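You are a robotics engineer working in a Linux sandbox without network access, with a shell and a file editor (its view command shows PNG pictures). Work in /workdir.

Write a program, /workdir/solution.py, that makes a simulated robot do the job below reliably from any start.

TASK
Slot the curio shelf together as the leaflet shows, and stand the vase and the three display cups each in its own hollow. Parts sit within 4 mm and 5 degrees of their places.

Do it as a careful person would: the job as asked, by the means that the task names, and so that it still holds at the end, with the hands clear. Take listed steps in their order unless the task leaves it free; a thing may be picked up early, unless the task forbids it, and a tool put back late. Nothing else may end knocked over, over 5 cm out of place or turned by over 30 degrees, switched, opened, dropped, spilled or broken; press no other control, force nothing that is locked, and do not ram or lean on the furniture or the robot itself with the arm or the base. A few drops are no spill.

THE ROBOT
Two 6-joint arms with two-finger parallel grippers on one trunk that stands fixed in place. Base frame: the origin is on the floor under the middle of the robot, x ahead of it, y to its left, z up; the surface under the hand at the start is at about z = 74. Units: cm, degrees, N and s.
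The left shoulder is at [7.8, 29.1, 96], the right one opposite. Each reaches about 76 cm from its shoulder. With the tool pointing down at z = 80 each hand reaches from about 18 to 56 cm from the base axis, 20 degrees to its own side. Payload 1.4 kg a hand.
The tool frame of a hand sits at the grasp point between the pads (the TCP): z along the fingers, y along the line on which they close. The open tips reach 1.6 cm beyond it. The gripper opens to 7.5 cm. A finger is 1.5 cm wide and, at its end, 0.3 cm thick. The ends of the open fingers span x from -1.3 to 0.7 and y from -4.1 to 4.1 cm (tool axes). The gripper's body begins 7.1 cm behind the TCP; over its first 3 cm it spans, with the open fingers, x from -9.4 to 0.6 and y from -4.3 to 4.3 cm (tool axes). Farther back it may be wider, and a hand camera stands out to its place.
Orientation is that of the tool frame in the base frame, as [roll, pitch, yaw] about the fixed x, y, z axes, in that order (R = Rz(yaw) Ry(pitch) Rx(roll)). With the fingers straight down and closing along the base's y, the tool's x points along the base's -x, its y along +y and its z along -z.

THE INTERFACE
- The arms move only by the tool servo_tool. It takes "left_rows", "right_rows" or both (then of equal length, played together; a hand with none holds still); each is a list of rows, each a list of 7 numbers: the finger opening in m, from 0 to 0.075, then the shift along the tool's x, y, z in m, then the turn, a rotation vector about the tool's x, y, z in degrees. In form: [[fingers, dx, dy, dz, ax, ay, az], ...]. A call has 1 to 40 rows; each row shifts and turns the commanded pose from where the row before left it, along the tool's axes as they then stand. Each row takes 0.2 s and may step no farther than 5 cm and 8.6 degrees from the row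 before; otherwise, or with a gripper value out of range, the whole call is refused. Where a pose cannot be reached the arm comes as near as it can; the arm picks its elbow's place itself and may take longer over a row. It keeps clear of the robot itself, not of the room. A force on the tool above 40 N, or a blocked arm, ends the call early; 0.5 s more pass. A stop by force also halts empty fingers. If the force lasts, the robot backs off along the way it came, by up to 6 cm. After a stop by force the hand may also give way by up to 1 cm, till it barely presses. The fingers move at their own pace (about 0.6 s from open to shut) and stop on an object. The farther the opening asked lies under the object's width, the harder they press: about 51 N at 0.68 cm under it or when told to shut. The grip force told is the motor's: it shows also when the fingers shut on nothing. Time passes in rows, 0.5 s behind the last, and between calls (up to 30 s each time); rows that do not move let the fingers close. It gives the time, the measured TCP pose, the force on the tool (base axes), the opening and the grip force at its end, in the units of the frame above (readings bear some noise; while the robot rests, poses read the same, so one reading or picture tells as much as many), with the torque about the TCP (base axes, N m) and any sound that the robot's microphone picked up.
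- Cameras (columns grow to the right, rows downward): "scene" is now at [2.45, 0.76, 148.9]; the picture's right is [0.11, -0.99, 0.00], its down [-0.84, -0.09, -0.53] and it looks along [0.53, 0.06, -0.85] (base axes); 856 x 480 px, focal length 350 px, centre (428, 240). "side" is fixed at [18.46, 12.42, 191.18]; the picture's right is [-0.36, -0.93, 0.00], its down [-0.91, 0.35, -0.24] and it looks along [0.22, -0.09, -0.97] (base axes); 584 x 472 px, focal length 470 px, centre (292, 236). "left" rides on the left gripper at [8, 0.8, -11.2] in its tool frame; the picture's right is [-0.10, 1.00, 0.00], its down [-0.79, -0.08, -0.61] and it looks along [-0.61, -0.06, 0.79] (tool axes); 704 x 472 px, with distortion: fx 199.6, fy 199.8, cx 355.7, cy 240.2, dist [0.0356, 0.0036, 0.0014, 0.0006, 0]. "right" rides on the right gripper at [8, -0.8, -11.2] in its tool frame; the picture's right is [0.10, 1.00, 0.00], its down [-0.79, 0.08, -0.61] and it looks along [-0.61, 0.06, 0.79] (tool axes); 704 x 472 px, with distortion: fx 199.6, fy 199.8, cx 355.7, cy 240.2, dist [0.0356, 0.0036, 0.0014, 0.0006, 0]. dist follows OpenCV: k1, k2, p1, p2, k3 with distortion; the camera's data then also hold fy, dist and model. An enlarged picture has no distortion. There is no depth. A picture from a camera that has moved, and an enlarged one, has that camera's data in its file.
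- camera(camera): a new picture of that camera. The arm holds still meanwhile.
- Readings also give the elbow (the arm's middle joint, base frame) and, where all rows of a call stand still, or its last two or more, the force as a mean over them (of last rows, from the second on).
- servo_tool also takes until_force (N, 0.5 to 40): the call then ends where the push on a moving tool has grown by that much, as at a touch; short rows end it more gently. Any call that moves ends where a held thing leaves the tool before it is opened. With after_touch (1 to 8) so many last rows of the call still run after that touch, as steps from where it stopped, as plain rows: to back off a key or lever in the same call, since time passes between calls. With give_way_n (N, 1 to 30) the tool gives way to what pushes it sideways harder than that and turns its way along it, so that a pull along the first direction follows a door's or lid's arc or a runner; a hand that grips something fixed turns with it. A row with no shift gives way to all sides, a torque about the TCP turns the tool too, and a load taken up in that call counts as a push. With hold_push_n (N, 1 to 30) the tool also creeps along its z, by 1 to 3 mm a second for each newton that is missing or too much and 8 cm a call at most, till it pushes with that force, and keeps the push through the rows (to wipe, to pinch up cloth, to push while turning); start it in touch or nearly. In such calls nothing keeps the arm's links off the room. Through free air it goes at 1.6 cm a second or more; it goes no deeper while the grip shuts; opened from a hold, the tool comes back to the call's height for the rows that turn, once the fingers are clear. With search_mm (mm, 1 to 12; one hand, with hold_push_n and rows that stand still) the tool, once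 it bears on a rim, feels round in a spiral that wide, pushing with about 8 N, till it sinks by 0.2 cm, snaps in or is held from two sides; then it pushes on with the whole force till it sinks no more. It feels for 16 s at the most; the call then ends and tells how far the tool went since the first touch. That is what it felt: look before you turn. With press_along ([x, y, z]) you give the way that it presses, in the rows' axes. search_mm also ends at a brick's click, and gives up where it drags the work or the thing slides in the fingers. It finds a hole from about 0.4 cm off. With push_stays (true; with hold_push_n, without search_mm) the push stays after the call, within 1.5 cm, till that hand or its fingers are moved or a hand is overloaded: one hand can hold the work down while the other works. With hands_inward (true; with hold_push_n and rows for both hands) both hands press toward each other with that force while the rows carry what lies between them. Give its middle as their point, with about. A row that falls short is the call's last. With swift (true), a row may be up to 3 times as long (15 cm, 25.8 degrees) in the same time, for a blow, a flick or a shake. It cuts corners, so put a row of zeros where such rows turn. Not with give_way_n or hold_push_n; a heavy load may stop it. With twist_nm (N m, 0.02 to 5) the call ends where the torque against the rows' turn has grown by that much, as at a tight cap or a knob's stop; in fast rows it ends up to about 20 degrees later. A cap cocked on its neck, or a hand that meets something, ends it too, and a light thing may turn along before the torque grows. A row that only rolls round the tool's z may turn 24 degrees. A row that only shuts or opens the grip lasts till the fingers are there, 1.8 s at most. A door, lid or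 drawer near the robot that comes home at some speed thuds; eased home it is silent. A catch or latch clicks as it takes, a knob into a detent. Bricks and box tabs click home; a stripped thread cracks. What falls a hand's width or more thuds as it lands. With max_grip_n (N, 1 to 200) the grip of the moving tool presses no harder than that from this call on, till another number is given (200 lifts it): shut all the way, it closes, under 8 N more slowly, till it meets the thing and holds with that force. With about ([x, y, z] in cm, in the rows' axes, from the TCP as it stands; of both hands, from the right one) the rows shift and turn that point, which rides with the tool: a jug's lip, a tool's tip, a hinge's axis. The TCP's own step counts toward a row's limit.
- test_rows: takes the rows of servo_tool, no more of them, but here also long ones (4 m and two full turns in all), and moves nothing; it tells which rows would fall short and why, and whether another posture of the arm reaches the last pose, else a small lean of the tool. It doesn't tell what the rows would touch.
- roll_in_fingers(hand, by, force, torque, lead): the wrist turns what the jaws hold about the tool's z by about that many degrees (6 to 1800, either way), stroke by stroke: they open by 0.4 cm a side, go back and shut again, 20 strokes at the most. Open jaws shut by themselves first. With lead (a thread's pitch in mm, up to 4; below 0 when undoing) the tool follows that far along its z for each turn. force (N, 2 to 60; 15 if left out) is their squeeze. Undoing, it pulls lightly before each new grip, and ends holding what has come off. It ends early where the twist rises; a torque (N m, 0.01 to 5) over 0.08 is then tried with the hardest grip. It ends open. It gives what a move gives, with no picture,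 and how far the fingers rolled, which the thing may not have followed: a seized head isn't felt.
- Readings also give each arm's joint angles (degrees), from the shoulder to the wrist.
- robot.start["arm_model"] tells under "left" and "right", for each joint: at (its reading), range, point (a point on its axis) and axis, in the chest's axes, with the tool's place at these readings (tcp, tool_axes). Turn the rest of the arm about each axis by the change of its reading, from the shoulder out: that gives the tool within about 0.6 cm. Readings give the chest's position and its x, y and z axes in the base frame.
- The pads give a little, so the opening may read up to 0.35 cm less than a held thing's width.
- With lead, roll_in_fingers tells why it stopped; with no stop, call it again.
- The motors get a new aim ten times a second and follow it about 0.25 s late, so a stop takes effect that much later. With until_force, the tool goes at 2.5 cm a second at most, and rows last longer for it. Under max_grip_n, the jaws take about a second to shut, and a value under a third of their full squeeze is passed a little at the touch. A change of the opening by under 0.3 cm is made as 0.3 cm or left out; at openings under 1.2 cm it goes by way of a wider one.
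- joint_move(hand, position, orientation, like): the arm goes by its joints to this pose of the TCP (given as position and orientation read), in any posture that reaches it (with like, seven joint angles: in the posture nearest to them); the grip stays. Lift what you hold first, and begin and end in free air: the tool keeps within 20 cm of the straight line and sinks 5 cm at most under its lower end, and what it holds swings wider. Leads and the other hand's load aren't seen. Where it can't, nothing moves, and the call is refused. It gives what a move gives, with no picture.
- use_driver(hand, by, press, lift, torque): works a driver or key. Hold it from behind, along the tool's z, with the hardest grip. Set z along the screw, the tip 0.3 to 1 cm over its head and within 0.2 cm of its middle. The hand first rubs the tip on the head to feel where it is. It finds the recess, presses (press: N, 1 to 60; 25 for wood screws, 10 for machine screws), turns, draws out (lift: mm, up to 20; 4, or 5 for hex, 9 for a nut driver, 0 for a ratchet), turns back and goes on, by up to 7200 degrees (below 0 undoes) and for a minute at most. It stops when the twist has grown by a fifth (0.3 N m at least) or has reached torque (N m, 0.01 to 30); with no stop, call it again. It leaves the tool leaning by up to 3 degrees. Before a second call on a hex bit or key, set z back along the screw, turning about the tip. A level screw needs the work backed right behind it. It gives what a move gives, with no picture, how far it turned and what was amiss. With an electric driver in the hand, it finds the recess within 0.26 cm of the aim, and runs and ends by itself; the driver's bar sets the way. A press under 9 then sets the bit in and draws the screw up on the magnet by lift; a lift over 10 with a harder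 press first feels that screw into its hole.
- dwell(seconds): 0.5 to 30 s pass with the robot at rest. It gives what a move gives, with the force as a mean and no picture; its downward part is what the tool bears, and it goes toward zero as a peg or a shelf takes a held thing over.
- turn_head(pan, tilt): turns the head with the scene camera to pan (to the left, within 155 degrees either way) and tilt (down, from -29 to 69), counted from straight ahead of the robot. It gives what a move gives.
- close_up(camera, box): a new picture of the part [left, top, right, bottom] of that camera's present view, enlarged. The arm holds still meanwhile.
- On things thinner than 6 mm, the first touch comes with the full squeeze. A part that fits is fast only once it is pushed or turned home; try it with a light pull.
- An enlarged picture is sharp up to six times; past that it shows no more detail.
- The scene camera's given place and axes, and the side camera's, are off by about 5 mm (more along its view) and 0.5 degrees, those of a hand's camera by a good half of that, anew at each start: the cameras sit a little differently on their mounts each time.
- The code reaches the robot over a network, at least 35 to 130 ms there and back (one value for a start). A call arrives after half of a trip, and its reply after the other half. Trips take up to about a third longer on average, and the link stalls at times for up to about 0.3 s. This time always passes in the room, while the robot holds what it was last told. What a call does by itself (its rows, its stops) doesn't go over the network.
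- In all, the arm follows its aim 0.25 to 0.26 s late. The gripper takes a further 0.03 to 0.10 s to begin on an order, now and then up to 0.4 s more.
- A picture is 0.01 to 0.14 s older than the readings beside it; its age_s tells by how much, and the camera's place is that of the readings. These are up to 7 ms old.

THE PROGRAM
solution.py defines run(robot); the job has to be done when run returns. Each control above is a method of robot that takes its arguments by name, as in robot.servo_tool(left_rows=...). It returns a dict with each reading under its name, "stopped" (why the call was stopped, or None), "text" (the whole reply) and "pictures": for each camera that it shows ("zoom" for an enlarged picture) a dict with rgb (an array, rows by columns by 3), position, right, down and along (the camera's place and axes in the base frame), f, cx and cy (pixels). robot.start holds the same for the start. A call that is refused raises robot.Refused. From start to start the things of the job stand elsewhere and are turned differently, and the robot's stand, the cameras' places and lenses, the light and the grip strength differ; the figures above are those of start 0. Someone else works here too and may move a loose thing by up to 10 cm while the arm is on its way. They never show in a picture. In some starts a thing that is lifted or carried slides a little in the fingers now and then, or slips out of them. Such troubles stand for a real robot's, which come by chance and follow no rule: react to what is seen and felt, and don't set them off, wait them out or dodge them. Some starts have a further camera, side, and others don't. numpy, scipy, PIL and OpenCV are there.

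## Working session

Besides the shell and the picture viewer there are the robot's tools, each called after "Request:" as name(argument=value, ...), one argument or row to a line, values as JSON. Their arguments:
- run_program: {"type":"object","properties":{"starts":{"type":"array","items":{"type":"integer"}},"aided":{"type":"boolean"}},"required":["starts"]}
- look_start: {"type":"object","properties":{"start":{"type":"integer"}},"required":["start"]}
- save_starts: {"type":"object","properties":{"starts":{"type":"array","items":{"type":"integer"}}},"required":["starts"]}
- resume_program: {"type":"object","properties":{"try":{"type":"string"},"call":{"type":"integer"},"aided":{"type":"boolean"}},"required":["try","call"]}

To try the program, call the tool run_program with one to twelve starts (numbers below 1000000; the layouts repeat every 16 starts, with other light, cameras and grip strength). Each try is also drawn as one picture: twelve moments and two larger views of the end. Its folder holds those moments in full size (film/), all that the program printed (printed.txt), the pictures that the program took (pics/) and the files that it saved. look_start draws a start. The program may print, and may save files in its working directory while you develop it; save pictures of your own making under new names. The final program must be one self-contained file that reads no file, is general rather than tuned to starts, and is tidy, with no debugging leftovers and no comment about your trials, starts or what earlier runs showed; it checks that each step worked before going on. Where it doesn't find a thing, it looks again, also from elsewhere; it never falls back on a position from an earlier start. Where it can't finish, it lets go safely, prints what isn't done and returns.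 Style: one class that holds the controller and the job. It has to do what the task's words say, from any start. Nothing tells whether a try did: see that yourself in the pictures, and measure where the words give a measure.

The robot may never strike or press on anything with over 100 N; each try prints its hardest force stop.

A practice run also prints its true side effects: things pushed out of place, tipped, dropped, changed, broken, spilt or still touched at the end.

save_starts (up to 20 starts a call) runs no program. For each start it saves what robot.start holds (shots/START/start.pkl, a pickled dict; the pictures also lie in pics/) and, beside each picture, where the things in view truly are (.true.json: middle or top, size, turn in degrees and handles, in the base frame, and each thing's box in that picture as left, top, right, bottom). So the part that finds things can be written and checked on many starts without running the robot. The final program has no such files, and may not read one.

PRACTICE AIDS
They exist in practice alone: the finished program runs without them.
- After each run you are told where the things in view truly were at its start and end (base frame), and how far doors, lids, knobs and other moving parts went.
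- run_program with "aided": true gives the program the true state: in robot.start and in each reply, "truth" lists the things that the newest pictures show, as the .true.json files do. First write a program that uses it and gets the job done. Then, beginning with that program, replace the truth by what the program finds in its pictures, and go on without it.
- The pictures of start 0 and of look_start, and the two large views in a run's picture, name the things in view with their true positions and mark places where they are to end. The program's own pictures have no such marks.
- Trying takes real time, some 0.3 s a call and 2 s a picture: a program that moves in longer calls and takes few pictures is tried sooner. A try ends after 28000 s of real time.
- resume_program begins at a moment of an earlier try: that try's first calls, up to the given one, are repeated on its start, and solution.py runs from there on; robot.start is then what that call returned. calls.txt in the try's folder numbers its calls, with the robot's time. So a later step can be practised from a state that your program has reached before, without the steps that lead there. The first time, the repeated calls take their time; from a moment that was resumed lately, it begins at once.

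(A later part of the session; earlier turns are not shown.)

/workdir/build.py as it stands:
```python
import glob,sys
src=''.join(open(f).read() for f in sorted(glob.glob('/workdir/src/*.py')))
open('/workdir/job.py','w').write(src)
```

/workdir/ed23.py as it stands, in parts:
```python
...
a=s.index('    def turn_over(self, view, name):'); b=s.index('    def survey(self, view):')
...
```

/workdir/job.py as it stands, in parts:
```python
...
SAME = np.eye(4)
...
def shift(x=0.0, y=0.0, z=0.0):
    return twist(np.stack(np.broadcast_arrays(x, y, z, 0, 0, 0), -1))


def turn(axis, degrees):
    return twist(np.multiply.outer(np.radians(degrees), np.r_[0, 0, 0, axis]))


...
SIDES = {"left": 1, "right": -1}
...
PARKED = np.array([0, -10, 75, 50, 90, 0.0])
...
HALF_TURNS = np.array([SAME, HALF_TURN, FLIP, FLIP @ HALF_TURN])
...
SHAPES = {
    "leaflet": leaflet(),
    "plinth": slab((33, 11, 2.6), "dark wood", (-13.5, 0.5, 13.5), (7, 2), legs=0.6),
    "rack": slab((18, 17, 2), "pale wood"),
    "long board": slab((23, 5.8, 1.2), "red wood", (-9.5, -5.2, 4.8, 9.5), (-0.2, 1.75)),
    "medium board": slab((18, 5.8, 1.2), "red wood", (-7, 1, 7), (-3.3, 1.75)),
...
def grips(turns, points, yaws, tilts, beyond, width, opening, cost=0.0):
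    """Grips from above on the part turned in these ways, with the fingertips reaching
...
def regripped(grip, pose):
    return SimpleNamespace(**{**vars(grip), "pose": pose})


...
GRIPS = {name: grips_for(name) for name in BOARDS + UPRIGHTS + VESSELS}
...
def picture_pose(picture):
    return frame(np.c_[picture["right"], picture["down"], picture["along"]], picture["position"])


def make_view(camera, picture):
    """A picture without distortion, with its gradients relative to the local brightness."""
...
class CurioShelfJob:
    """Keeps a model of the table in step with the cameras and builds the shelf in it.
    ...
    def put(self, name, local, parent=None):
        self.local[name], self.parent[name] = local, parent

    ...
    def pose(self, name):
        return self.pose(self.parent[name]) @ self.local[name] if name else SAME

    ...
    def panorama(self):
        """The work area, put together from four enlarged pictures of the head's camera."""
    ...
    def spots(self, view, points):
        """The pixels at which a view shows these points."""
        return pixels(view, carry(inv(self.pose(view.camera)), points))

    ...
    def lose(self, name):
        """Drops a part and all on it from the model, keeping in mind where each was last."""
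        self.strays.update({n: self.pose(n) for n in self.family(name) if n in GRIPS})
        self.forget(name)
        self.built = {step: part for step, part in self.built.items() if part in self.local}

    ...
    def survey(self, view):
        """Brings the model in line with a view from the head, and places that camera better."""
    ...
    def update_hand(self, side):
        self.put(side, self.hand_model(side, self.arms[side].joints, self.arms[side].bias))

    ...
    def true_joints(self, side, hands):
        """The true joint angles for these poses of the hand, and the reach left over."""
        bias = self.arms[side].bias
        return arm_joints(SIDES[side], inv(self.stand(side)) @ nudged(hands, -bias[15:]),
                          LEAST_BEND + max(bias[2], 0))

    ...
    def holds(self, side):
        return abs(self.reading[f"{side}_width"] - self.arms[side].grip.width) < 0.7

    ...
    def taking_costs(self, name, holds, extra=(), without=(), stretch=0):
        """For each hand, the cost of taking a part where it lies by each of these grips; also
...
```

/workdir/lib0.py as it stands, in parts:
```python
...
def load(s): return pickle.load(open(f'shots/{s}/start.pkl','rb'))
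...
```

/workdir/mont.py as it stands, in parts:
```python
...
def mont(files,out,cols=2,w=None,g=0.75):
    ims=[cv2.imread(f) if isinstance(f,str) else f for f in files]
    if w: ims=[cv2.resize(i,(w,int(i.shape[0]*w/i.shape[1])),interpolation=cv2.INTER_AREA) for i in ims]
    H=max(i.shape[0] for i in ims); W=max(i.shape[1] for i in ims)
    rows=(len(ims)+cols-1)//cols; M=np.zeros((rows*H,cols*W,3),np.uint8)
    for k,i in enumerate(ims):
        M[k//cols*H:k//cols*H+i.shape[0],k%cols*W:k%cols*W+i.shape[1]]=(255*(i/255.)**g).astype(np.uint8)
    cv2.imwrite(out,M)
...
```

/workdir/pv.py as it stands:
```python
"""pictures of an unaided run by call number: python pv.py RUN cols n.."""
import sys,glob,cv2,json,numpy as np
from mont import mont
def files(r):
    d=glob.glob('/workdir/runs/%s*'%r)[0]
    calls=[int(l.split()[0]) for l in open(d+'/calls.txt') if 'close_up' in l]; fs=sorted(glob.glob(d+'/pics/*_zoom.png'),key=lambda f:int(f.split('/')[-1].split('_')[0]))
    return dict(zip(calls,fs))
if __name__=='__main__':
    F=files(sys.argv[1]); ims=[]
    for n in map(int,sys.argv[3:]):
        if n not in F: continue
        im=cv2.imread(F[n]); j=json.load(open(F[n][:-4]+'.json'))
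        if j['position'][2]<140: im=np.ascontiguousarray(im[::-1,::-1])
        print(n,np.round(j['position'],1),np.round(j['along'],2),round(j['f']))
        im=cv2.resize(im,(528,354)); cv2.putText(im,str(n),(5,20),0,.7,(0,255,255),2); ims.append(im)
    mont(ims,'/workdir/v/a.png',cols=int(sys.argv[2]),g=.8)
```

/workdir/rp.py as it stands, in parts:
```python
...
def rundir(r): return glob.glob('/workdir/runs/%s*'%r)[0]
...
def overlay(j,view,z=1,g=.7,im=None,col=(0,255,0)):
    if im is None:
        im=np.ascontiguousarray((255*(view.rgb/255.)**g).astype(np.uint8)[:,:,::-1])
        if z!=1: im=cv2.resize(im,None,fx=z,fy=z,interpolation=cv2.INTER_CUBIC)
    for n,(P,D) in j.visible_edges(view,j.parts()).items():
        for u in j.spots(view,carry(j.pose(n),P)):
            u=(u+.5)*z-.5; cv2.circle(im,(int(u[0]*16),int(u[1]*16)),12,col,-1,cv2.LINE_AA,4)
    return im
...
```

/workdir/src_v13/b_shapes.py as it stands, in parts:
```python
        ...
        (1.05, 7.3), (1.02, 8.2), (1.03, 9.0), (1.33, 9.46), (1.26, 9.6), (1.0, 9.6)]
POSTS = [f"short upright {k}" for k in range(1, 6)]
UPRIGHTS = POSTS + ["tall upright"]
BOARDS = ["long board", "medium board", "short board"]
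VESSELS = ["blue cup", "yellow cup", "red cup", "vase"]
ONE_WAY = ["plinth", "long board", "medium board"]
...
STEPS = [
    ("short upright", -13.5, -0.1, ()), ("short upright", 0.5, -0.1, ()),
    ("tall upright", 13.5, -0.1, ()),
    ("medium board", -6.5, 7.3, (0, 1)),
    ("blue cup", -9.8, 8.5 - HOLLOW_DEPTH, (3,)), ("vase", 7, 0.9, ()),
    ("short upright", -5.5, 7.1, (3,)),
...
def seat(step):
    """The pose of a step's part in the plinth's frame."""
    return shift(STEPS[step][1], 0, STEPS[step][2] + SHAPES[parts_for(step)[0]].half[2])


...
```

View /workdir/v/b.png

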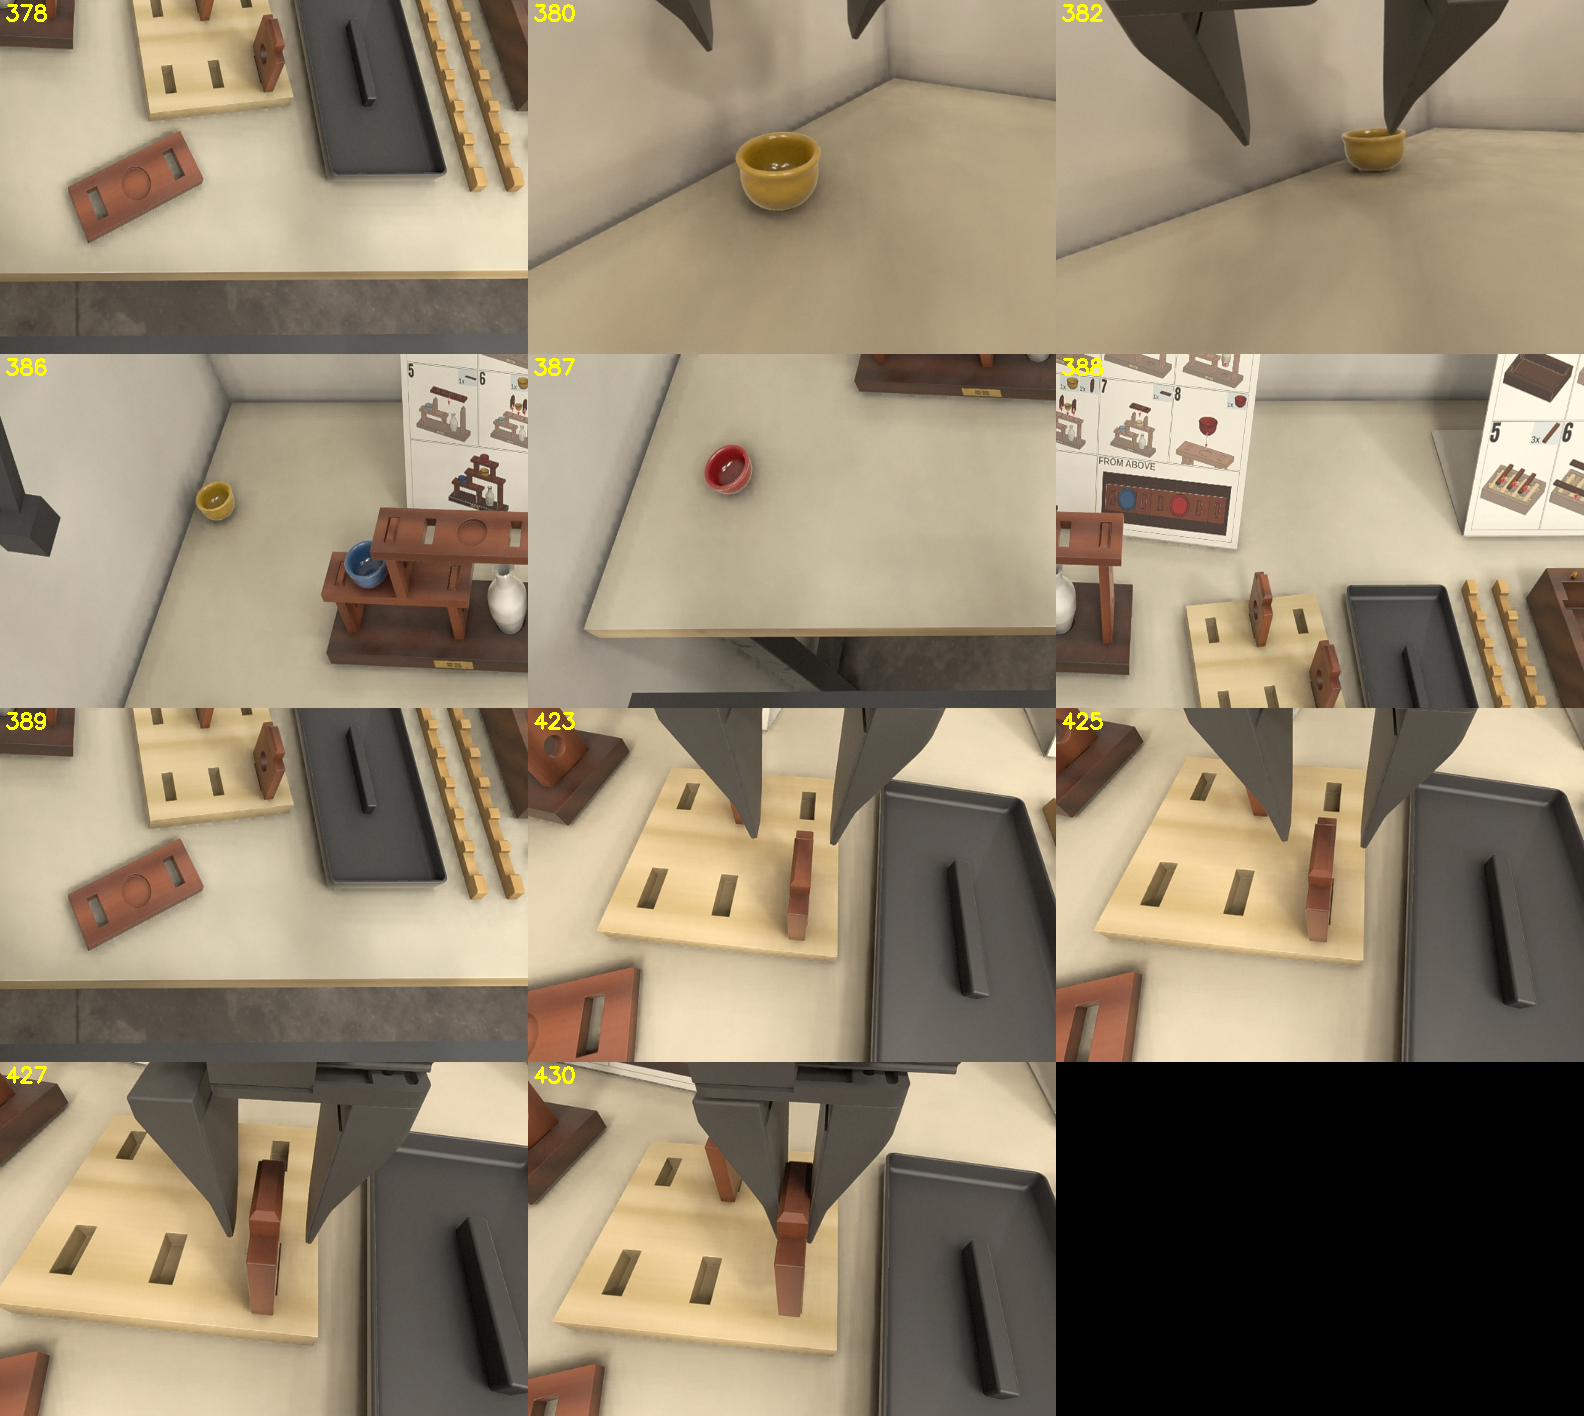

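```bash
cd /workdir; cat > off.py <<'E'
"""offline surveys of an unaided run: job=replay(RUN, last call); runs every panorama in turn with the steps marked as built by hand"""
from rp import *
from pv import files
import json,pickle,copy
def panos(F):
    ns=[n for n in sorted(F) if json.load(open(F[n][:-4]+'.json'))['position'][2]>140]; out=[]; k=0
    while k<len(ns)-3:
        if ns[k+3]==ns[k]+3: out.append(ns[k]); k+=4
        else: k+=1
    return out
def pano(j,F,n):
    it=iter(range(n,n+4)); j.zoom=lambda *a: pic(F[next(it)][:-4]); v=j.panorama(); del j.zoom; return v
def fresh(r):
    F=files(r); d=rundir(r); j=CurioShelfJob(NS(start=load(0)))
    for s in SIDES: j.arms[s].joints=j.arms[s].aim=PARKED.copy(); j.update_hand(s)
    j.at_work=[]; p=pic(sorted(glob.glob(d+'/pics/*_scene.png'))[-1][:-4]); j.lenses['scene']=make_view('scene',p); j.put('scene',picture_pose(p)); j.survey(pano(j,F,panos(F)[0])); return j,F
def build_to(j,steps,gone):
    posts=iter(gone)
    for k in steps:
        n=next(posts) if STEPS[k][0]=='short upright' else STEPS[k][0]; j.put(n,seat(k),'plinth'); j.built[k]=n
def near(j,*xy): return min(POSTS,key=lambda n:norm(j.pose(n)[:2,3]-xy))
def save(j,f): pickle.dump({k:v for k,v in vars(j).items() if k not in('robot',)},open(f,'wb'))
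def back(f): j=CurioShelfJob(NS(start=load(0))); vars(j).update(pickle.load(open(f,'rb'))); return j
if __name__=='__main__':
    j,F=fresh('039_start224'); print(panos(F)[:12]); keep=[near(j,54.5,-16.9),near(j,45.5,-23.8)]
    build_to(j,range(8),[n for n in POSTS if n not in keep]); v=pano(j,F,386); j.survey(v); print(j.pose('yellow cup')[:3,3],'wall',j.room[1].__dict__ if hasattr(j.room[1],'__dict__') else j.room[1]); save(j,'/tmp/s224.pkl'); a=overlay(j,v)
    j,F=fresh('039_start219'); P=panos(F); print(P); keep=[near(j,62.2,-17.8)]; rest=[n for n in POSTS if n not in keep]; print(rest)
    build_to(j,range(9),rest[:3]); j.lose(rest[3]); j.strays[rest[3]]=shift(60,-8,82); v=pano(j,F,P[-1]); j.survey(v); print(rest[3],j.pose(rest[3]),j.pose('rack')); save(j,'/tmp/s219.pkl'); b=overlay(j,v)
    c=j.spots(v,np.array([[60,-6,76.]]))[0].astype(int); sl=np.s_[max(c[1]-130,0):c[1]+150,c[0]-200:c[0]+200]
    mont([cv2.resize(x,None,fx=2,fy=2,interpolation=cv2.INTER_CUBIC) for x in (b[sl],np.ascontiguousarray(v.rgb[:,:,::-1][sl]))],'/workdir/v/a.png',cols=2,g=.9)
E
OMP_NUM_THREADS=1 python off.py; sed -n 1,150p src/b_shapes.py
```

```text
[5, 49, 87, 133, 196, 229, 266, 309, 375, 386, 390, 394]
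[72.78 55.07 75.46] wall (array([[  -1. ,   -0. ,   -0. , -100. ],
       [   0. ,   -1. ,    0. ,   59.5],
       [  -0. ,   -0. ,   -1. ,   -0. ],
       [  -0. ,   -0. ,    1. , -200. ],
       [   0. ,    1. ,   -0. , -109.5],
       [   1. ,   -0. ,   -0. , -200. ]]), array([ 50. ,  84.5, 100. ]), np.float64(182.00274723201295))
[5, 43, 87, 133, 165, 207, 242, 275, 292, 360, 418, 456, 460, 464, 468, 472, 476, 480, 484, 488, 492, 496, 500, 504, 508, 512, 516, 520, 524, 528]
['short upright 1', 'short upright 2', 'short upright 3', 'short upright 5']
short upright 5 [[ 0.02 -0.94 -0.34 60.91]
 [ 0.25  0.33 -0.91 -5.56]
 [ 0.97 -0.07  0.24 76.92]
 [ 0.    0.    0.    1.  ]] [[ -0.07   1.     0.    57.48]
 [ -1.    -0.07   0.   -17.66]
 [  0.    -0.     1.    75.  ]
 [  0.     0.     0.     1.  ]]
# ---------------------------------------------------------------------------- the kit

EDGE_STEP = 0.1
TENON = 1.4
THICKNESS = 1.2
ROUNDING = np.array([0.02, 0.05, 0.07])
HOLLOW_DEPTH = 0.3
HALF_TURN = turn(Z, 180)
FLIP = turn(X, 180)
HALF_TURNS = np.array([SAME, HALF_TURN, FLIP, FLIP @ HALF_TURN])

# Mean and spread of redness, blueness and lightness, as logarithms against the table top.
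COLOURS = {
    "table": ((0, 0, 0), (0.05, 0.04, 0.45)),
    "dark wood": ((0.22, -0.13, -1.1), (0.1, 0.1, 0.4)),
    "red wood": ((0.47, -0.4, -0.8), (0.13, 0.16, 0.5)),
    "pale wood": ((0.04, -0.25, -0.15), (0.08, 0.12, 0.5)),
    "white": ((-0.03, 0.1, 0.2), (0.05, 0.05, 0.25)),
    "blue": ((-0.25, 0.55, -0.9), (0.2, 0.3, 0.7)),
    "yellow": ((0.22, -0.9, -0.65), (0.13, 0.35, 0.7)),
    "red": ((0.9, -0.4, -1.1), (0.3, 0.3, 0.7)),
}


def solid(corners):
    """A convex solid: its planes, and a ball around it."""
    corners = np.asarray(corners, float)
    centre = corners.mean(0)
    planes = np.unique(ConvexHull(corners).equations.round(5), axis=0)
    return planes, centre, norm(corners - centre, axis=1).max()


def block(low, high):
    return solid(list(product(*zip(low, high))))


def placed(pose, solids):
    back = inv(pose)
    return [(planes @ back, carry(pose, centre)[0], radius) for planes, centre, radius in solids]


def padded(solids, by):
    return [(planes - [0, 0, 0, by], centre, radius + 2 * by) for planes, centre, radius in solids]


def clearance(points, solids, enough=np.inf):
    """The distance of each point to the nearest solid, told up to `enough`."""
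    flat = points.reshape(-1, 3)
    gap = np.full(len(flat), float(enough))
    for planes, centre, radius in solids:
        near = np.flatnonzero(dot(flat - centre, flat - centre) < (radius + enough) ** 2)
        outside = (planes[:, :3] @ flat[near].T + planes[:, 3:]).max(0)
        gap[near] = np.minimum(gap[near], outside)
    return gap.reshape(points.shape[:-1])


def hidden(eye, points, solids):
    """Which of the points lie clearly behind a solid, seen from the eye."""
    rays = unit(points - eye)
    points = points - 0.3 * rays
    behind = np.zeros(len(points), bool)
    for planes, centre, radius in solids:
        tangent = np.sqrt(max(dot(centre - eye, centre - eye) - radius ** 2, 0)) or -np.inf
        near = np.flatnonzero(rays @ (centre - eye) > tangent)
        start = planes[:, :3] @ eye + planes[:, 3] + 0.03
        change = (points[near] - eye) @ planes[:, :3].T + 1e-9
        crossing = -start / change
        enters = np.where(change < 0, crossing, 0).max(1, initial=0)
        behind[near] |= enters < np.where(change > 0, crossing, 1).min(1, initial=1)
    return behind


def edge(start, end, faces, widths=(9, 9)):
    """Samples of an edge: point, direction, the two faces' normals and their widths.

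    The direction's length is the sample's weight; the few of a short edge count for more."""
    start, end = np.array(start, float), np.array(end, float)
    way, length = unit(end - start), norm(end - start)
    along = np.arange(0.12, length - 0.1, EDGE_STEP)[:, None]
    weight = np.clip(np.sqrt(3 / length), 0.5, 2)
    common = np.concatenate([weight * way, *faces, widths])
    return np.c_[start + along * way, np.tile(common, (len(along), 1))]


def ring(centre, radius, normal):
    """Samples of a round edge on a flat face."""
    angle = np.arange(0, 2 * np.pi, EDGE_STEP / radius)[:, None]
    spokes = np.cos(angle) * Y + np.sin(angle) * np.cross(normal, Y)
    return np.c_[centre + radius * spokes, np.cross(normal, spokes),
                 np.tile(np.r_[normal, normal, 9, 9], (len(angle), 1))]


def border(corners, normal):
    """The edges between these corners on a flat face."""
    return [edge(a, b, (normal, normal)) for a, b in zip(corners, np.roll(corners, 1, 0))]


def slab(size, colour, slots=(), hollow=None, legs=0):
    """A board or block, with slots at these places along it and a hollow (place, radius).

    Like every shape it has its half sizes, its edges, the convex solids that fill it, points
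    inside and outside its colour, and a cloud of points that spans it."""
    half, axes, edges = np.array(size) / 2, np.eye(3), []
    body = half - legs / 2 * Z
    for k, s, t in product(range(3), (-1, 1), (-1, 1)):
        i, j = (k + 1) % 3, (k + 2) % 3
        middle, reach = half - body + body * (s * axes[i] + t * axes[j]), body * axes[k]
        edges.append(edge(middle - reach, middle + reach, (s * axes[i], t * axes[j]),
                          (size[j], size[i])))
    mouth = np.array([[-1, -1, 0], [1, -1, 0], [1, 1, 0], [-1, 1, 0]]) * [0.65, 1.65, 0]
    for x, side in product(slots, (1,) if legs else (1, -1)):
        edges += border(mouth + [x, 0, side * half[2]], side * Z)
    if hollow:
        edges.append(ring(np.array([hollow[0], 0, half[2]]), hollow[1], Z))
    rim = [(x, y, 1) for x in np.linspace(-1, 1, 6) for y in (-1, 1)] + [(-1, 0, 1), (1, 0, 1)]
    return SimpleNamespace(
        half=half, colour=colour, hollow=hollow,
        edges=np.vstack(edges), solids=[block(-half, half)],
        inside=np.vstack([rim * (half - [0.7, 0.7, 0.3]), rim * half * [0.8, 0.65, 0.7]]),
        outside=rim * (half + [1.3, 1.3, -0.3]),
        cloud=np.vstack([rim * half, rim * half * [1, 1, -1]]))


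def upright(body, holes):
    """A plate with rounded edges and a chamfered tenon at each end."""
    shoulder, edges, solids = body / 2, [], [block((-0.6, -2.9, -body / 2), (0.6, 2.9, body / 2))]
    neck, tip = shoulder + TENON - 0.3, shoulder + TENON
    face, side, end = np.array([0.6, 2.9, shoulder]) - ROUNDING
    for s in (-1, 1):
        edges += [ring(np.array([0.6 * s, 0, z]), 1.1, s * X) for z in holes]
        edges += [edge((face * s, side * t, -end), (face * s, side * t, end),
                       (s * X, t * Y), (5.8, 1.2)) for t in (-1, 1)]
    for s, up in product((-1, 1), (-1, 1)):
        z0, z1, z2 = up * end, up * neck, up * tip
        bevel_x, bevel_y = unit(1.2 * s * X + up * Z), unit(1.2 * s * Y + up * Z)
        edges += [
            edge((-face, side * s, z0), (face, side * s, z0), (s * Y, up * Z), (body, 1.3)),
            edge((0.35 * s, -1.35, z2), (0.35 * s, 1.35, z2), (bevel_x, up * Z), (0.2, 0.2)),
            edge((-0.35, 1.35 * s, z2), (0.35, 1.35 * s, z2), (bevel_y, up * Z), (0.2, 0.2)),
            edge((0.6 * s, -1.6, z1), (0.6 * s, 1.6, z1), (bevel_x, s * X), (0.2, 0.2))]
        for t in (-1, 1):
            x, faces = face * t, (t * X, s * Y)
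            edges += [edge((x, 1.6 * s, z0), (x, side * s, z0), (t * X, up * Z), (body, 1.2)),
                      edge((x, 1.6 * s, z0), (x, 1.6 * s, z1), faces, (3.2, 1.2)),
                      edge((x, 1.6 * s, z1), (0.35 * t, 1.35 * s, z2),
                           (unit(1.2 * t * X + up * Z), bevel_y), (0.2, 0.2))]
    corners = np.array(list(product((-1, 1), repeat=3)))
    solids.append(solid(np.vstack([corners * [0.6, 1.6, neck], corners * [0.35, 1.35, tip]])))
    rim = [(0, y, z) for z in np.linspace(-1, 1, 4) for y in (-1, 1)]
    half = np.array([0.6, 2.9, tip])
```

View /workdir/v/a.png

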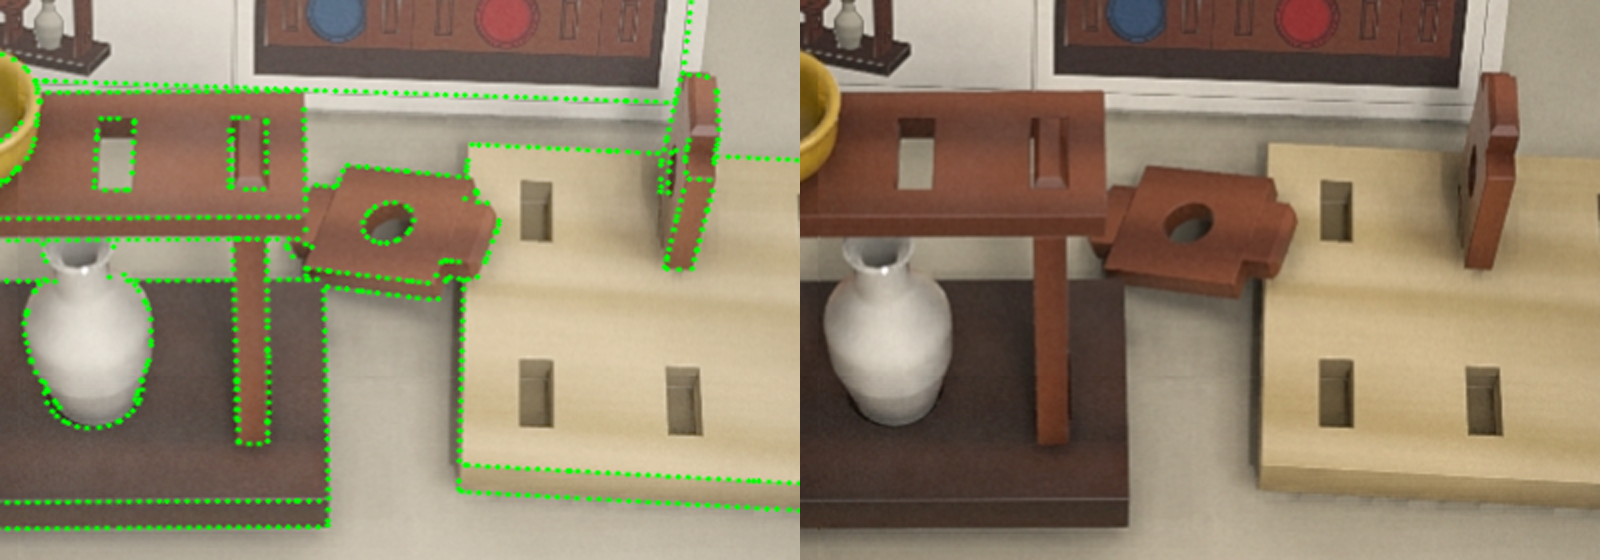

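```bash
cd /workdir; cat > t59.py <<'E'
from off import *
import time
j=back('/tmp/s224.pkl'); n='yellow cup'; top=SHAPES[n].half[2]
def show(tag,name,holds,**k):
    t=time.time(); c=j.taking_costs(name,holds,**k)
    for s in SIDES:
        ok=np.isfinite(c[s])
        if ok.any():
            g=holds[c[s].argmin()]; H=j.pose(name)@g.pose; print('  ',tag,s,'n',ok.sum(),'cost %.1f'%c[s].min(),'z',H[:3,2],'y',H[:3,1],'spare %.1f'%j.true_joints(s,H)[1],'%.1fs'%(time.time()-t))
    if not any(np.isfinite(c[s]).any() for s in SIDES): print('  ',tag,'none')
for pos in [(72.8,55.1),(72.8,56.6),(75,56.6),(76,50),(60,56.8),(40,56.8),(28,56.8)]:
    j.local[n]=shift(*pos,75.46); print(pos)
    show('now',n,GRIPS[n]); show('now+1.2',n,GRIPS[n],stretch=1.2)
    for op in (7,6):
        show('fine %g'%op,n,grips([SAME],[(0,0,top-.2)],range(0,360,8),range(-20,79,7),1.2,5.1,op),stretch=2)
    show('hook',n,grips([SAME],[(0,0,top-1.5)],range(0,360,15),range(0,71,10),0,0,0))
    show('wall',n,[regripped(g,turn(Z,a)@g.pose) for a in range(0,360,10) for g in grips([SAME],[(0,y,top-.8) for y in(-2.25,2.25)],[0],range(0,71,10),0,.35,2.4)])
j=back('/tmp/s219.pkl'); n='short upright 5'
for p in (j.local[n][:3,3].copy(),(61.7,-5.5,75.7)):
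    j.local[n][:3,3]=p; print(p); show('now',n,GRIPS[n],stretch=1.2)
    show('hook',n,grips(turn(Y,[90,-90]),[(0,0,0.1)],range(0,360,15),range(-20,61,10),0,0,0))
    show('shoulders',n,grips(turn(Y,[90,-90]),[(0,y,-.3) for y in (-2.3,2.3)],(90,270),range(-20,71,10),0,6,7.5))
    show('hole-end',n,grips(HALF_TURNS@turn(Y,90),[(2.75,0,-.1)],(90,270),range(-20,51,10),0,3.3,5))
E
OMP_NUM_THREADS=1 python t59.py
```

```text
(72.8, 55.1)
   now none
   now+1.2 none
   fine 7 left n 1 cost 7.0 z [ 0.56  0.62 -0.54] y [-0.74  0.67  0.  ] spare -1.4 0.0s
   fine 6 left n 3 cost 6.5 z [ 0.64  0.54 -0.54] y [-0.64  0.77  0.  ] spare -0.4 0.0s
   hook none
   wall left n 8 cost 3.1 z [ 0.85  0.15 -0.5 ] y [-0.17  0.98  0.  ] spare 2.5 0.0s
(72.8, 56.6)
   now none
   now+1.2 none
   fine 7 none
   fine 6 none
   hook none
   wall left n 5 cost 3.4 z [ 0.81  0.3  -0.5 ] y [-0.34  0.94  0.  ] spare 1.8 0.0s
(75, 56.6)
   now none
   now+1.2 none
   fine 7 none
   fine 6 none
   hook none
   wall left n 2 cost 5.6 z [ 0.81  0.3  -0.5 ] y [-0.34  0.94  0.  ] spare -0.3 0.0s
(76, 50)
   now none
   now+1.2 left n 2 cost 6.2 z [ 0.79  0.29 -0.54] y [-0.34  0.94  0.  ] spare -0.9 0.0s
   fine 7 left n 7 cost 6.2 z [ 0.81  0.23 -0.54] y [-0.28  0.96  0.  ] spare -0.9 0.0s
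   fine 6 left n 7 cost 6.2 z [ 0.81  0.23 -0.54] y [-0.28  0.96  0.  ] spare -0.9 0.0s
   hook none
   wall left n 9 cost 4.0 z [ 0.85  0.15 -0.5 ] y [-0.17  0.98  0.  ] spare 1.0 0.0s
(60, 56.8)
   now left n 1 cost 2.9 z [ 0.15  0.83 -0.54] y [-0.98  0.17  0.  ] spare 3.8 0.0s
   now+1.2 left n 1 cost 2.9 z [ 0.15  0.83 -0.54] y [-0.98  0.17  0.  ] spare 3.8 0.0s
   fine 7 left n 6 cost 2.9 z [ 0.15  0.83 -0.54] y [-0.98  0.17  0.  ] spare 3.8 0.0s
   fine 6 left n 6 cost 2.8 z [ 0.15  0.83 -0.54] y [-0.98  0.17  0.  ] spare 3.8 0.0s
   hook left n 4 cost 1.0 z [ 0.38  0.66 -0.64] y [-0.87  0.5   0.  ] spare 7.3 0.0s
   wall left n 23 cost 0.7 z [ 0.66  0.38 -0.64] y [-0.5   0.87  0.  ] spare 10.0 0.0s
(40, 56.8)
   now left n 2 cost 2.4 z [-0.15  0.83 -0.54] y [-0.98 -0.17  0.  ] spare 16.9 0.0s
   now+1.2 left n 2 cost 2.4 z [-0.15  0.83 -0.54] y [-0.98 -0.17  0.  ] spare 16.9 0.0s
   fine 7 left n 8 cost 2.1 z [ 0.03  0.77 -0.64] y [-1.    0.03  0.  ] spare 19.8 0.1s
   fine 6 left n 8 cost 2.0 z [-0.08  0.76 -0.64] y [-0.99 -0.1   0.  ] spare 17.5 0.1s
   hook left n 5 cost 0.8 z [-0.2   0.74 -0.64] y [-0.97 -0.26  0.  ] spare 14.6 0.0s
   wall left n 29 cost 0.7 z [ 0.26  0.72 -0.64] y [-0.94  0.34  0.  ] spare 22.6 0.1s
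(28, 56.8)
   now left n 1 cost 2.4 z [-0.15  0.83 -0.54] y [-0.98 -0.17  0.  ] spare 29.0 0.0s
   now+1.2 left n 1 cost 2.4 z [-0.15  0.83 -0.54] y [-0.98 -0.17  0.  ] spare 29.0 0.0s
   fine 7 left n 6 cost 1.7 z [ 0.03  0.77 -0.64] y [-1.    0.03  0.  ] spare 31.0 0.1s
   fine 6 left n 6 cost 1.7 z [ 0.03  0.77 -0.64] y [-1.    0.03  0.  ] spare 31.0 0.1s
   hook left n 4 cost 0.8 z [-0.2   0.74 -0.64] y [-0.97 -0.26  0.  ] spare 26.5 0.0s
   wall left n 15 cost 0.7 z [-0.13  0.75 -0.64] y [-0.98 -0.17  0.  ] spare 30.2 0.1s
[60.91 -5.56 76.92]
   now none
   hook right n 3 cost 1.1 z [ 0.48  0.56 -0.67] y [-0.82  0.55 -0.13] spare 8.3 0.0s
   shoulders none
   hole-end none
(61.7, -5.5, 75.7)
   now none
   hook right n 5 cost 1.4 z [ 0.48  0.56 -0.67] y [-0.82  0.55 -0.13] spare 7.6 0.0s
   shoulders none
   hole-end none
```

```bash
cd /workdir; grep -c DRAW runs/03[0-8]*/log.txt | grep -v ":0"; grep -h -A12 DRAW runs/031*/log.txt runs/038*/log.txt | cut -c1-150 | head -40; cat dry.py; head -50 base_dry.txt | cut -c1-100
```

```text
runs/031_start124/log.txt:1
runs/038_start188/log.txt:1
[500 1036s] DRAW right short board
[502 1046s]   look r short board ag 0.86/0.85 hand [ 0.12 -0.45  0.25] 0.5° part [0.03 0.   0.  ] 0.0°
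[504 1050s]   look r short board ag 0.83/0.83 hand [ 0.05 -0.49  0.28] 1.0° part [-0.    0.01 -0.  ] 0.0°
[506 1055s]   look r short board ag 0.83/0.83 hand [-0.01 -0.01 -0.01] 0.1° part [0.02 0.02 0.  ] 0.1°
[508 1058s]   look r short board ag 0.84/0.83 hand [-0.01 -0.01 -0.03] 0.1° part [-0.03  0.01  0.  ] 0.0°
   ** call 510 short shelf board at [22.1 -7.8 74.6] -104.0 nearest known [20.1 -9.2 74.6]
   ** call 512 short shelf board at [23.  -7.9 74.6] -106.0 nearest known [22.1 -7.8 74.6]
[517 1074s] SURVEY 2s missing [] built 11 off {}
[517 1074s] TAKE left short board w 5.8 at [ 5.   -0.    1.31] q [ 52.  32. 123.   6.  62. -48.]
[519 1085s]   look l short board ag 0.93/0.90 hand [ 0.12  0.2  -0.09] 0.7° part [-0.01  0.   -0.  ] 0.0°
[521 1089s]   look l short board ag 0.92/0.92 hand [ 0.01  0.05 -0.05] 0.1° part [-0.02 -0.07  0.  ] 0.1°
[523 1094s]   look l short board ag 0.91/0.91 hand [-0.03 -0.    0.01] 0.1° part [-0.  0.  0.] 0.0°
[525 1097s]   look l short board ag 0.93/0.92 hand [ 0.02  0.04 -0.07] 0.1° part [-0.  0. -0.] 0.0°
--
[487 1048s] DRAW right short board
[489 1058s]   look r short board ag 0.87/0.86 hand [ 0.01  0.   -0.06] 0.8° part [ 0.03 -0.    0.  ] 0.1°
[491 1062s]   look r short board ag 0.86/0.86 hand [-0.02 -0.01 -0.03] 0.2° part [0.03 0.03 0.  ] 0.1°
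[493 1066s]   look r short board ag 0.87/0.87 hand [-0.03 -0.02 -0.03] 0.1° part [0.01 0.03 0.  ] 0.1°
   ** call 495 short shelf board at [22.2 -7.7 74.6] -102.0 nearest known [20.1 -9.2 74.6]
   ** call 497 short shelf board at [23.  -7.8 74.6] -103.0 nearest known [22.2 -7.7 74.6]
[502 1082s] SURVEY 5s missing [] built 11 strays {} off {}
[502 1082s] TAKE left short board w 5.8 at [ 5.   -0.    1.31] q [ 52.  31. 124.   5.  63. -46.]
[504 1093s]   look l short board ag 0.85/0.83 hand [ 0.11  0.17 -0.07] 0.8° part [-0.02 -0.01 -0.  ] 0.1°
[506 1098s]   look l short board ag 0.83/0.84 hand [ 0.02  0.05 -0.07] 0.1° part [-0.04 -0.08  0.  ] 0.0°
[508 1102s]   look l short board ag 0.87/0.86 hand [-0.01 -0.   -0.  ] 0.0° part [ 0.01 -0.   -0.  ] 0.0°
[510 1106s]   look l short board ag 0.87/0.87 hand [ 0.01  0.01 -0.09] 0.1° part [ 0.   -0.02  0.  ] 0.0°
[511 1108s]   width 5.68 54.9
"""offline dry run with ideal arms and no vision: python dry.py [-v] [-m module.Class] L.."""
import sys,time,pickle,io,contextlib,traceback,importlib
exec(open('/workdir/build.py').read())
from job import *; import job; from lib0 import load; from types import SimpleNamespace as NS
from multiprocessing import Pool
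np.set_printoptions(precision=1,suppress=True,linewidth=200)
class Fake:
    class Refused(Exception): pass
    def __init__(s,L):
        s.start=load(L); s.r={k:v for k,v in s.start.items() if k!='pictures'}; s.chest=shift(*s.r['chest position']); s.n=0; s.truth=[]; s.pics=[]; s.real=0; s.busy=(); s.worst={}; s.rows=0
        s.T={a:arm_frames(g,np.delete(s.r[a+'_joint angles'],2))[-1] for a,g in SIDES.items()}
    def servo_tool(s,**k):
        s.n+=1; j=s.j; assert s.n<700
        for a,g in SIDES.items():
            rows=k.get(a+'_rows')
            if rows is None: continue
            assert 1<=len(rows)<=40; Q=[]
            for r in np.array(rows):
                assert norm(r[1:4])<=.05 and norm(r[4:])<=8.6 and 0<=r[0]<=.075,r
                s.T[a]=s.T[a]@twist(np.r_[r[1:4]*100,r[4:]*DEGREE]); q,sp=arm_joints(g,s.T[a],0); Q.append(q); assert sp>-.01
            q=Q[-1]-FRICTION*j.arms[a].way; s.rows+=len(rows)
            s.r[a+'_joint angles']=np.insert(q,2,0); s.r[a+'_width']=r[0]*100 or j.arms[a].grip.width
            T=s.chest@s.T[a]; s.r[a+'_position']=T[:3,3].tolist(); s.r[a+'_orientation']=Rotation.from_matrix(T[:3,:3]).as_euler('xyz',degrees=True).tolist()
            if len(rows)>14 and not any(f.name in('press','lift_off') for f in traceback.extract_stack()):
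                Q=np.array(Q); own=j.family(a); gap=(clearance(j.arm_balls(a,Q,s.r[a+'_width']),j.obstacles(a,own+[j.focus]),5)-ARM_RADII)
                if gap.min()<s.worst.get('gap',(9,))[0]: s.worst['gap']=(round(gap.min(),1),s.n,int(gap.min(0).argmin()),j.focus,'%d/%d'%(gap.min(1).argmin(),len(rows)),j.arm_balls(a,Q,s.r[a+'_width']).reshape(-1,3)[gap.argmin()].round(1).tolist(),[f.name for f in traceback.extract_stack()[-6:-3]])
                if own:
                    gap=clearance(carry(arm_frames(g,Q)[:-12,-1]@j.local[own[0]],SHAPES[own[0]].cloud)+s.chest[:3,3],j.obstacles(a,own),5)
                    if gap.min()<s.worst.get('cargo',(9,))[0]: s.worst['cargo']=(round(gap.min(),1),s.n,own[0],'%d/%d'%(gap.min(1).argmin(),len(rows)),[f.name for f in traceback.extract_stack()[-6:-3]])
        s.r.update(stopped=None,text='',time=s.rows*.2+s.n*.6); return dict(s.r)
    def joint_move(s,**k): return dict(s.r)
    def turn_head(s,**k): return dict(s.r)
def make(base):
  class Dry(base):
    focus=None
    def look_around(s,*a):
        for side in list(s.at_work): s.park(side)
        if 'scene' not in s.local:
            local,parent,room,s.bare=pickle.load(open(f'/workdir/v/model{16+s.L}.pkl','rb')); s.room=[room[0],room[-1]]
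            for n in local:
                if n in SHAPES or n=='scene': s.put(n,local[n],parent[n])
    def look(s,side,name,around=None):
        s.focus=name; return NS(hits={n:np.array([900.,1000]) for n in s.parts()})
    def belied(s,*a): return False
    def take(s,side,name,grip):
        s.focus=name; s.ev.append('T%s:%s%s'%(side[0].upper(),name.replace('short upright ','u').replace(' upright','').replace(' board','').replace(' cup',''),'' if name in VESSELS else '/%g'%grip.width)); super().take(side,name,grip)
    def draw_out(s,side,name,hook): s.focus=name; s.ev.append('DRAW'+side[0]); super().draw_out(side,name,hook)
    def watching_pose(s,side,name):
        h=super().watching_pose(side,name); p=carry(s.pose(name),feet(name)).mean(0)
        s.ev.append('w-' if h is None else 'w%.0f'%np.degrees(np.arccos(unit(p-(h@CAMERA_MOUNTS[side])[:3,3])@unit(p-s.pose(OTHER[side]+' camera')[:3,3])))+'/%.0f'%norm(p-h[:3,3])); return h
    def place(s,name,base,*a):
        if base!='plinth': s.ev.append('aside(%s)'%base)
        return super().place(name,base,*a)
    def bear_down(s,side,motions,point,force): super().bear_down(side,motions,point,0)
    def sink(s,side,point,depth):
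        a=s.pose(side); super().sink(side,point,depth); m=s.pose(side)@inv(a); e=np.r_[carry(m,point[None])[0]-point+depth*Z,untwist(m)[3:]*57]
        if np.abs(e).max()>.3: print('sink',e)
  return Dry
def one(L):
    base=CurioShelfJob
    if '-m' in sys.argv: m,c=sys.argv[sys.argv.index('-m')+1].split('.'); mod=importlib.import_module(m); mod.LIMIT=25; base=getattr(mod,c)
    f=Fake(L); j=f.j=make(base)(f); j.L=L; j.ev=[]; j.log=[]; j.t0=time.time(); out=io.StringIO()
    with contextlib.redirect_stdout(out):
        try: j.run()
        except Exception: traceback.print_exc(limit=-3,file=out)
    return '%d built %d calls %d cpu %.0fs %s\n   %s %s'%(L,len(j.built),f.n,time.time()-j.t0,str(f.worst).replace('np.float64',''),' '.join(j.ev[:45]) if '-v' in sys.argv else 'takes %d'%len(j.ev),out.getvalue()[-300:].replace('\n',' | '))
if __name__=='__main__':
    with Pool(2) as p:
        for r in p.imap(one,[int(a) for a in sys.argv[1:] if a.isdigit()] or range(16)): print(r,flush=True)
1 built 13 calls 238  {'gap': ((0.3), 150, 3, 'yellow cup', '12/16', [57.5, 3.3, 91.5], ['lower', 'l
   TL:u4/1.2 w82/17 TR:u2/1.2 w52/24 TR:tall/1.2 w54/24 TL:medium/5.8 TR:medium/1.2 w53/17 TL:blue w
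4 built 13 calls 226  {'gap': ((0.1), 206, 5, 'short board', '12/16', [56.6, 25.9, 97.5], ['lower', 
   TL:u5/1.2 w56/34 TL:u4/1.2 w59/24 TR:tall/1.2 TL:tall/1.2 w68/24 TL:medium/5.8 TR:medium/1.2 w55/
9 built 13 calls 233  {'gap': ((0.1), 223, 38, 'red cup', '12/16', [56.6, 30.9, 75.6], ['take', 'app
   TR:u5/1.2 TL:u5/1.2 w72/17 TR:u4/1.2 w63/24 TR:tall/1.2 w71/24 TL:medium/5.8 TR:medium/1.2 w50/34
11 built 13 calls 217  {'gap': ((0.1), 54, 2, 'long board', '12/16', [40.5, 14.4, 74.2], ['lower', '
   TL:u1/1.2 w76/17 TR:u3/1.2 w60/24 TR:tall/1.2 w69/24 TL:long/1.35 aside(None) TL:medium/5.8 w107/
12 built 13 calls 225  {'gap': ((0.0), 53, 1, 'medium board', '12/16', [35.3, 22.7, 74.2], ['lower',
   TR:u4/1.2 w75/17 TR:u1/1.2 w76/17 TR:tall/1.2 w- TL:medium/5.8 aside(None) TL:medium/5.8 w87/24 T
14 built 13 calls 213  {'gap': ((-0.0), 53, 2, 'medium board', '12/16', [33.0, 9.9, 74.1], ['lower',
   TR:u5/1.2 w84/17 TR:u4/1.2 w86/17 TR:tall/1.2 w- TL:medium/5.8 aside(None) TL:medium/5.8 w92/24 T
```

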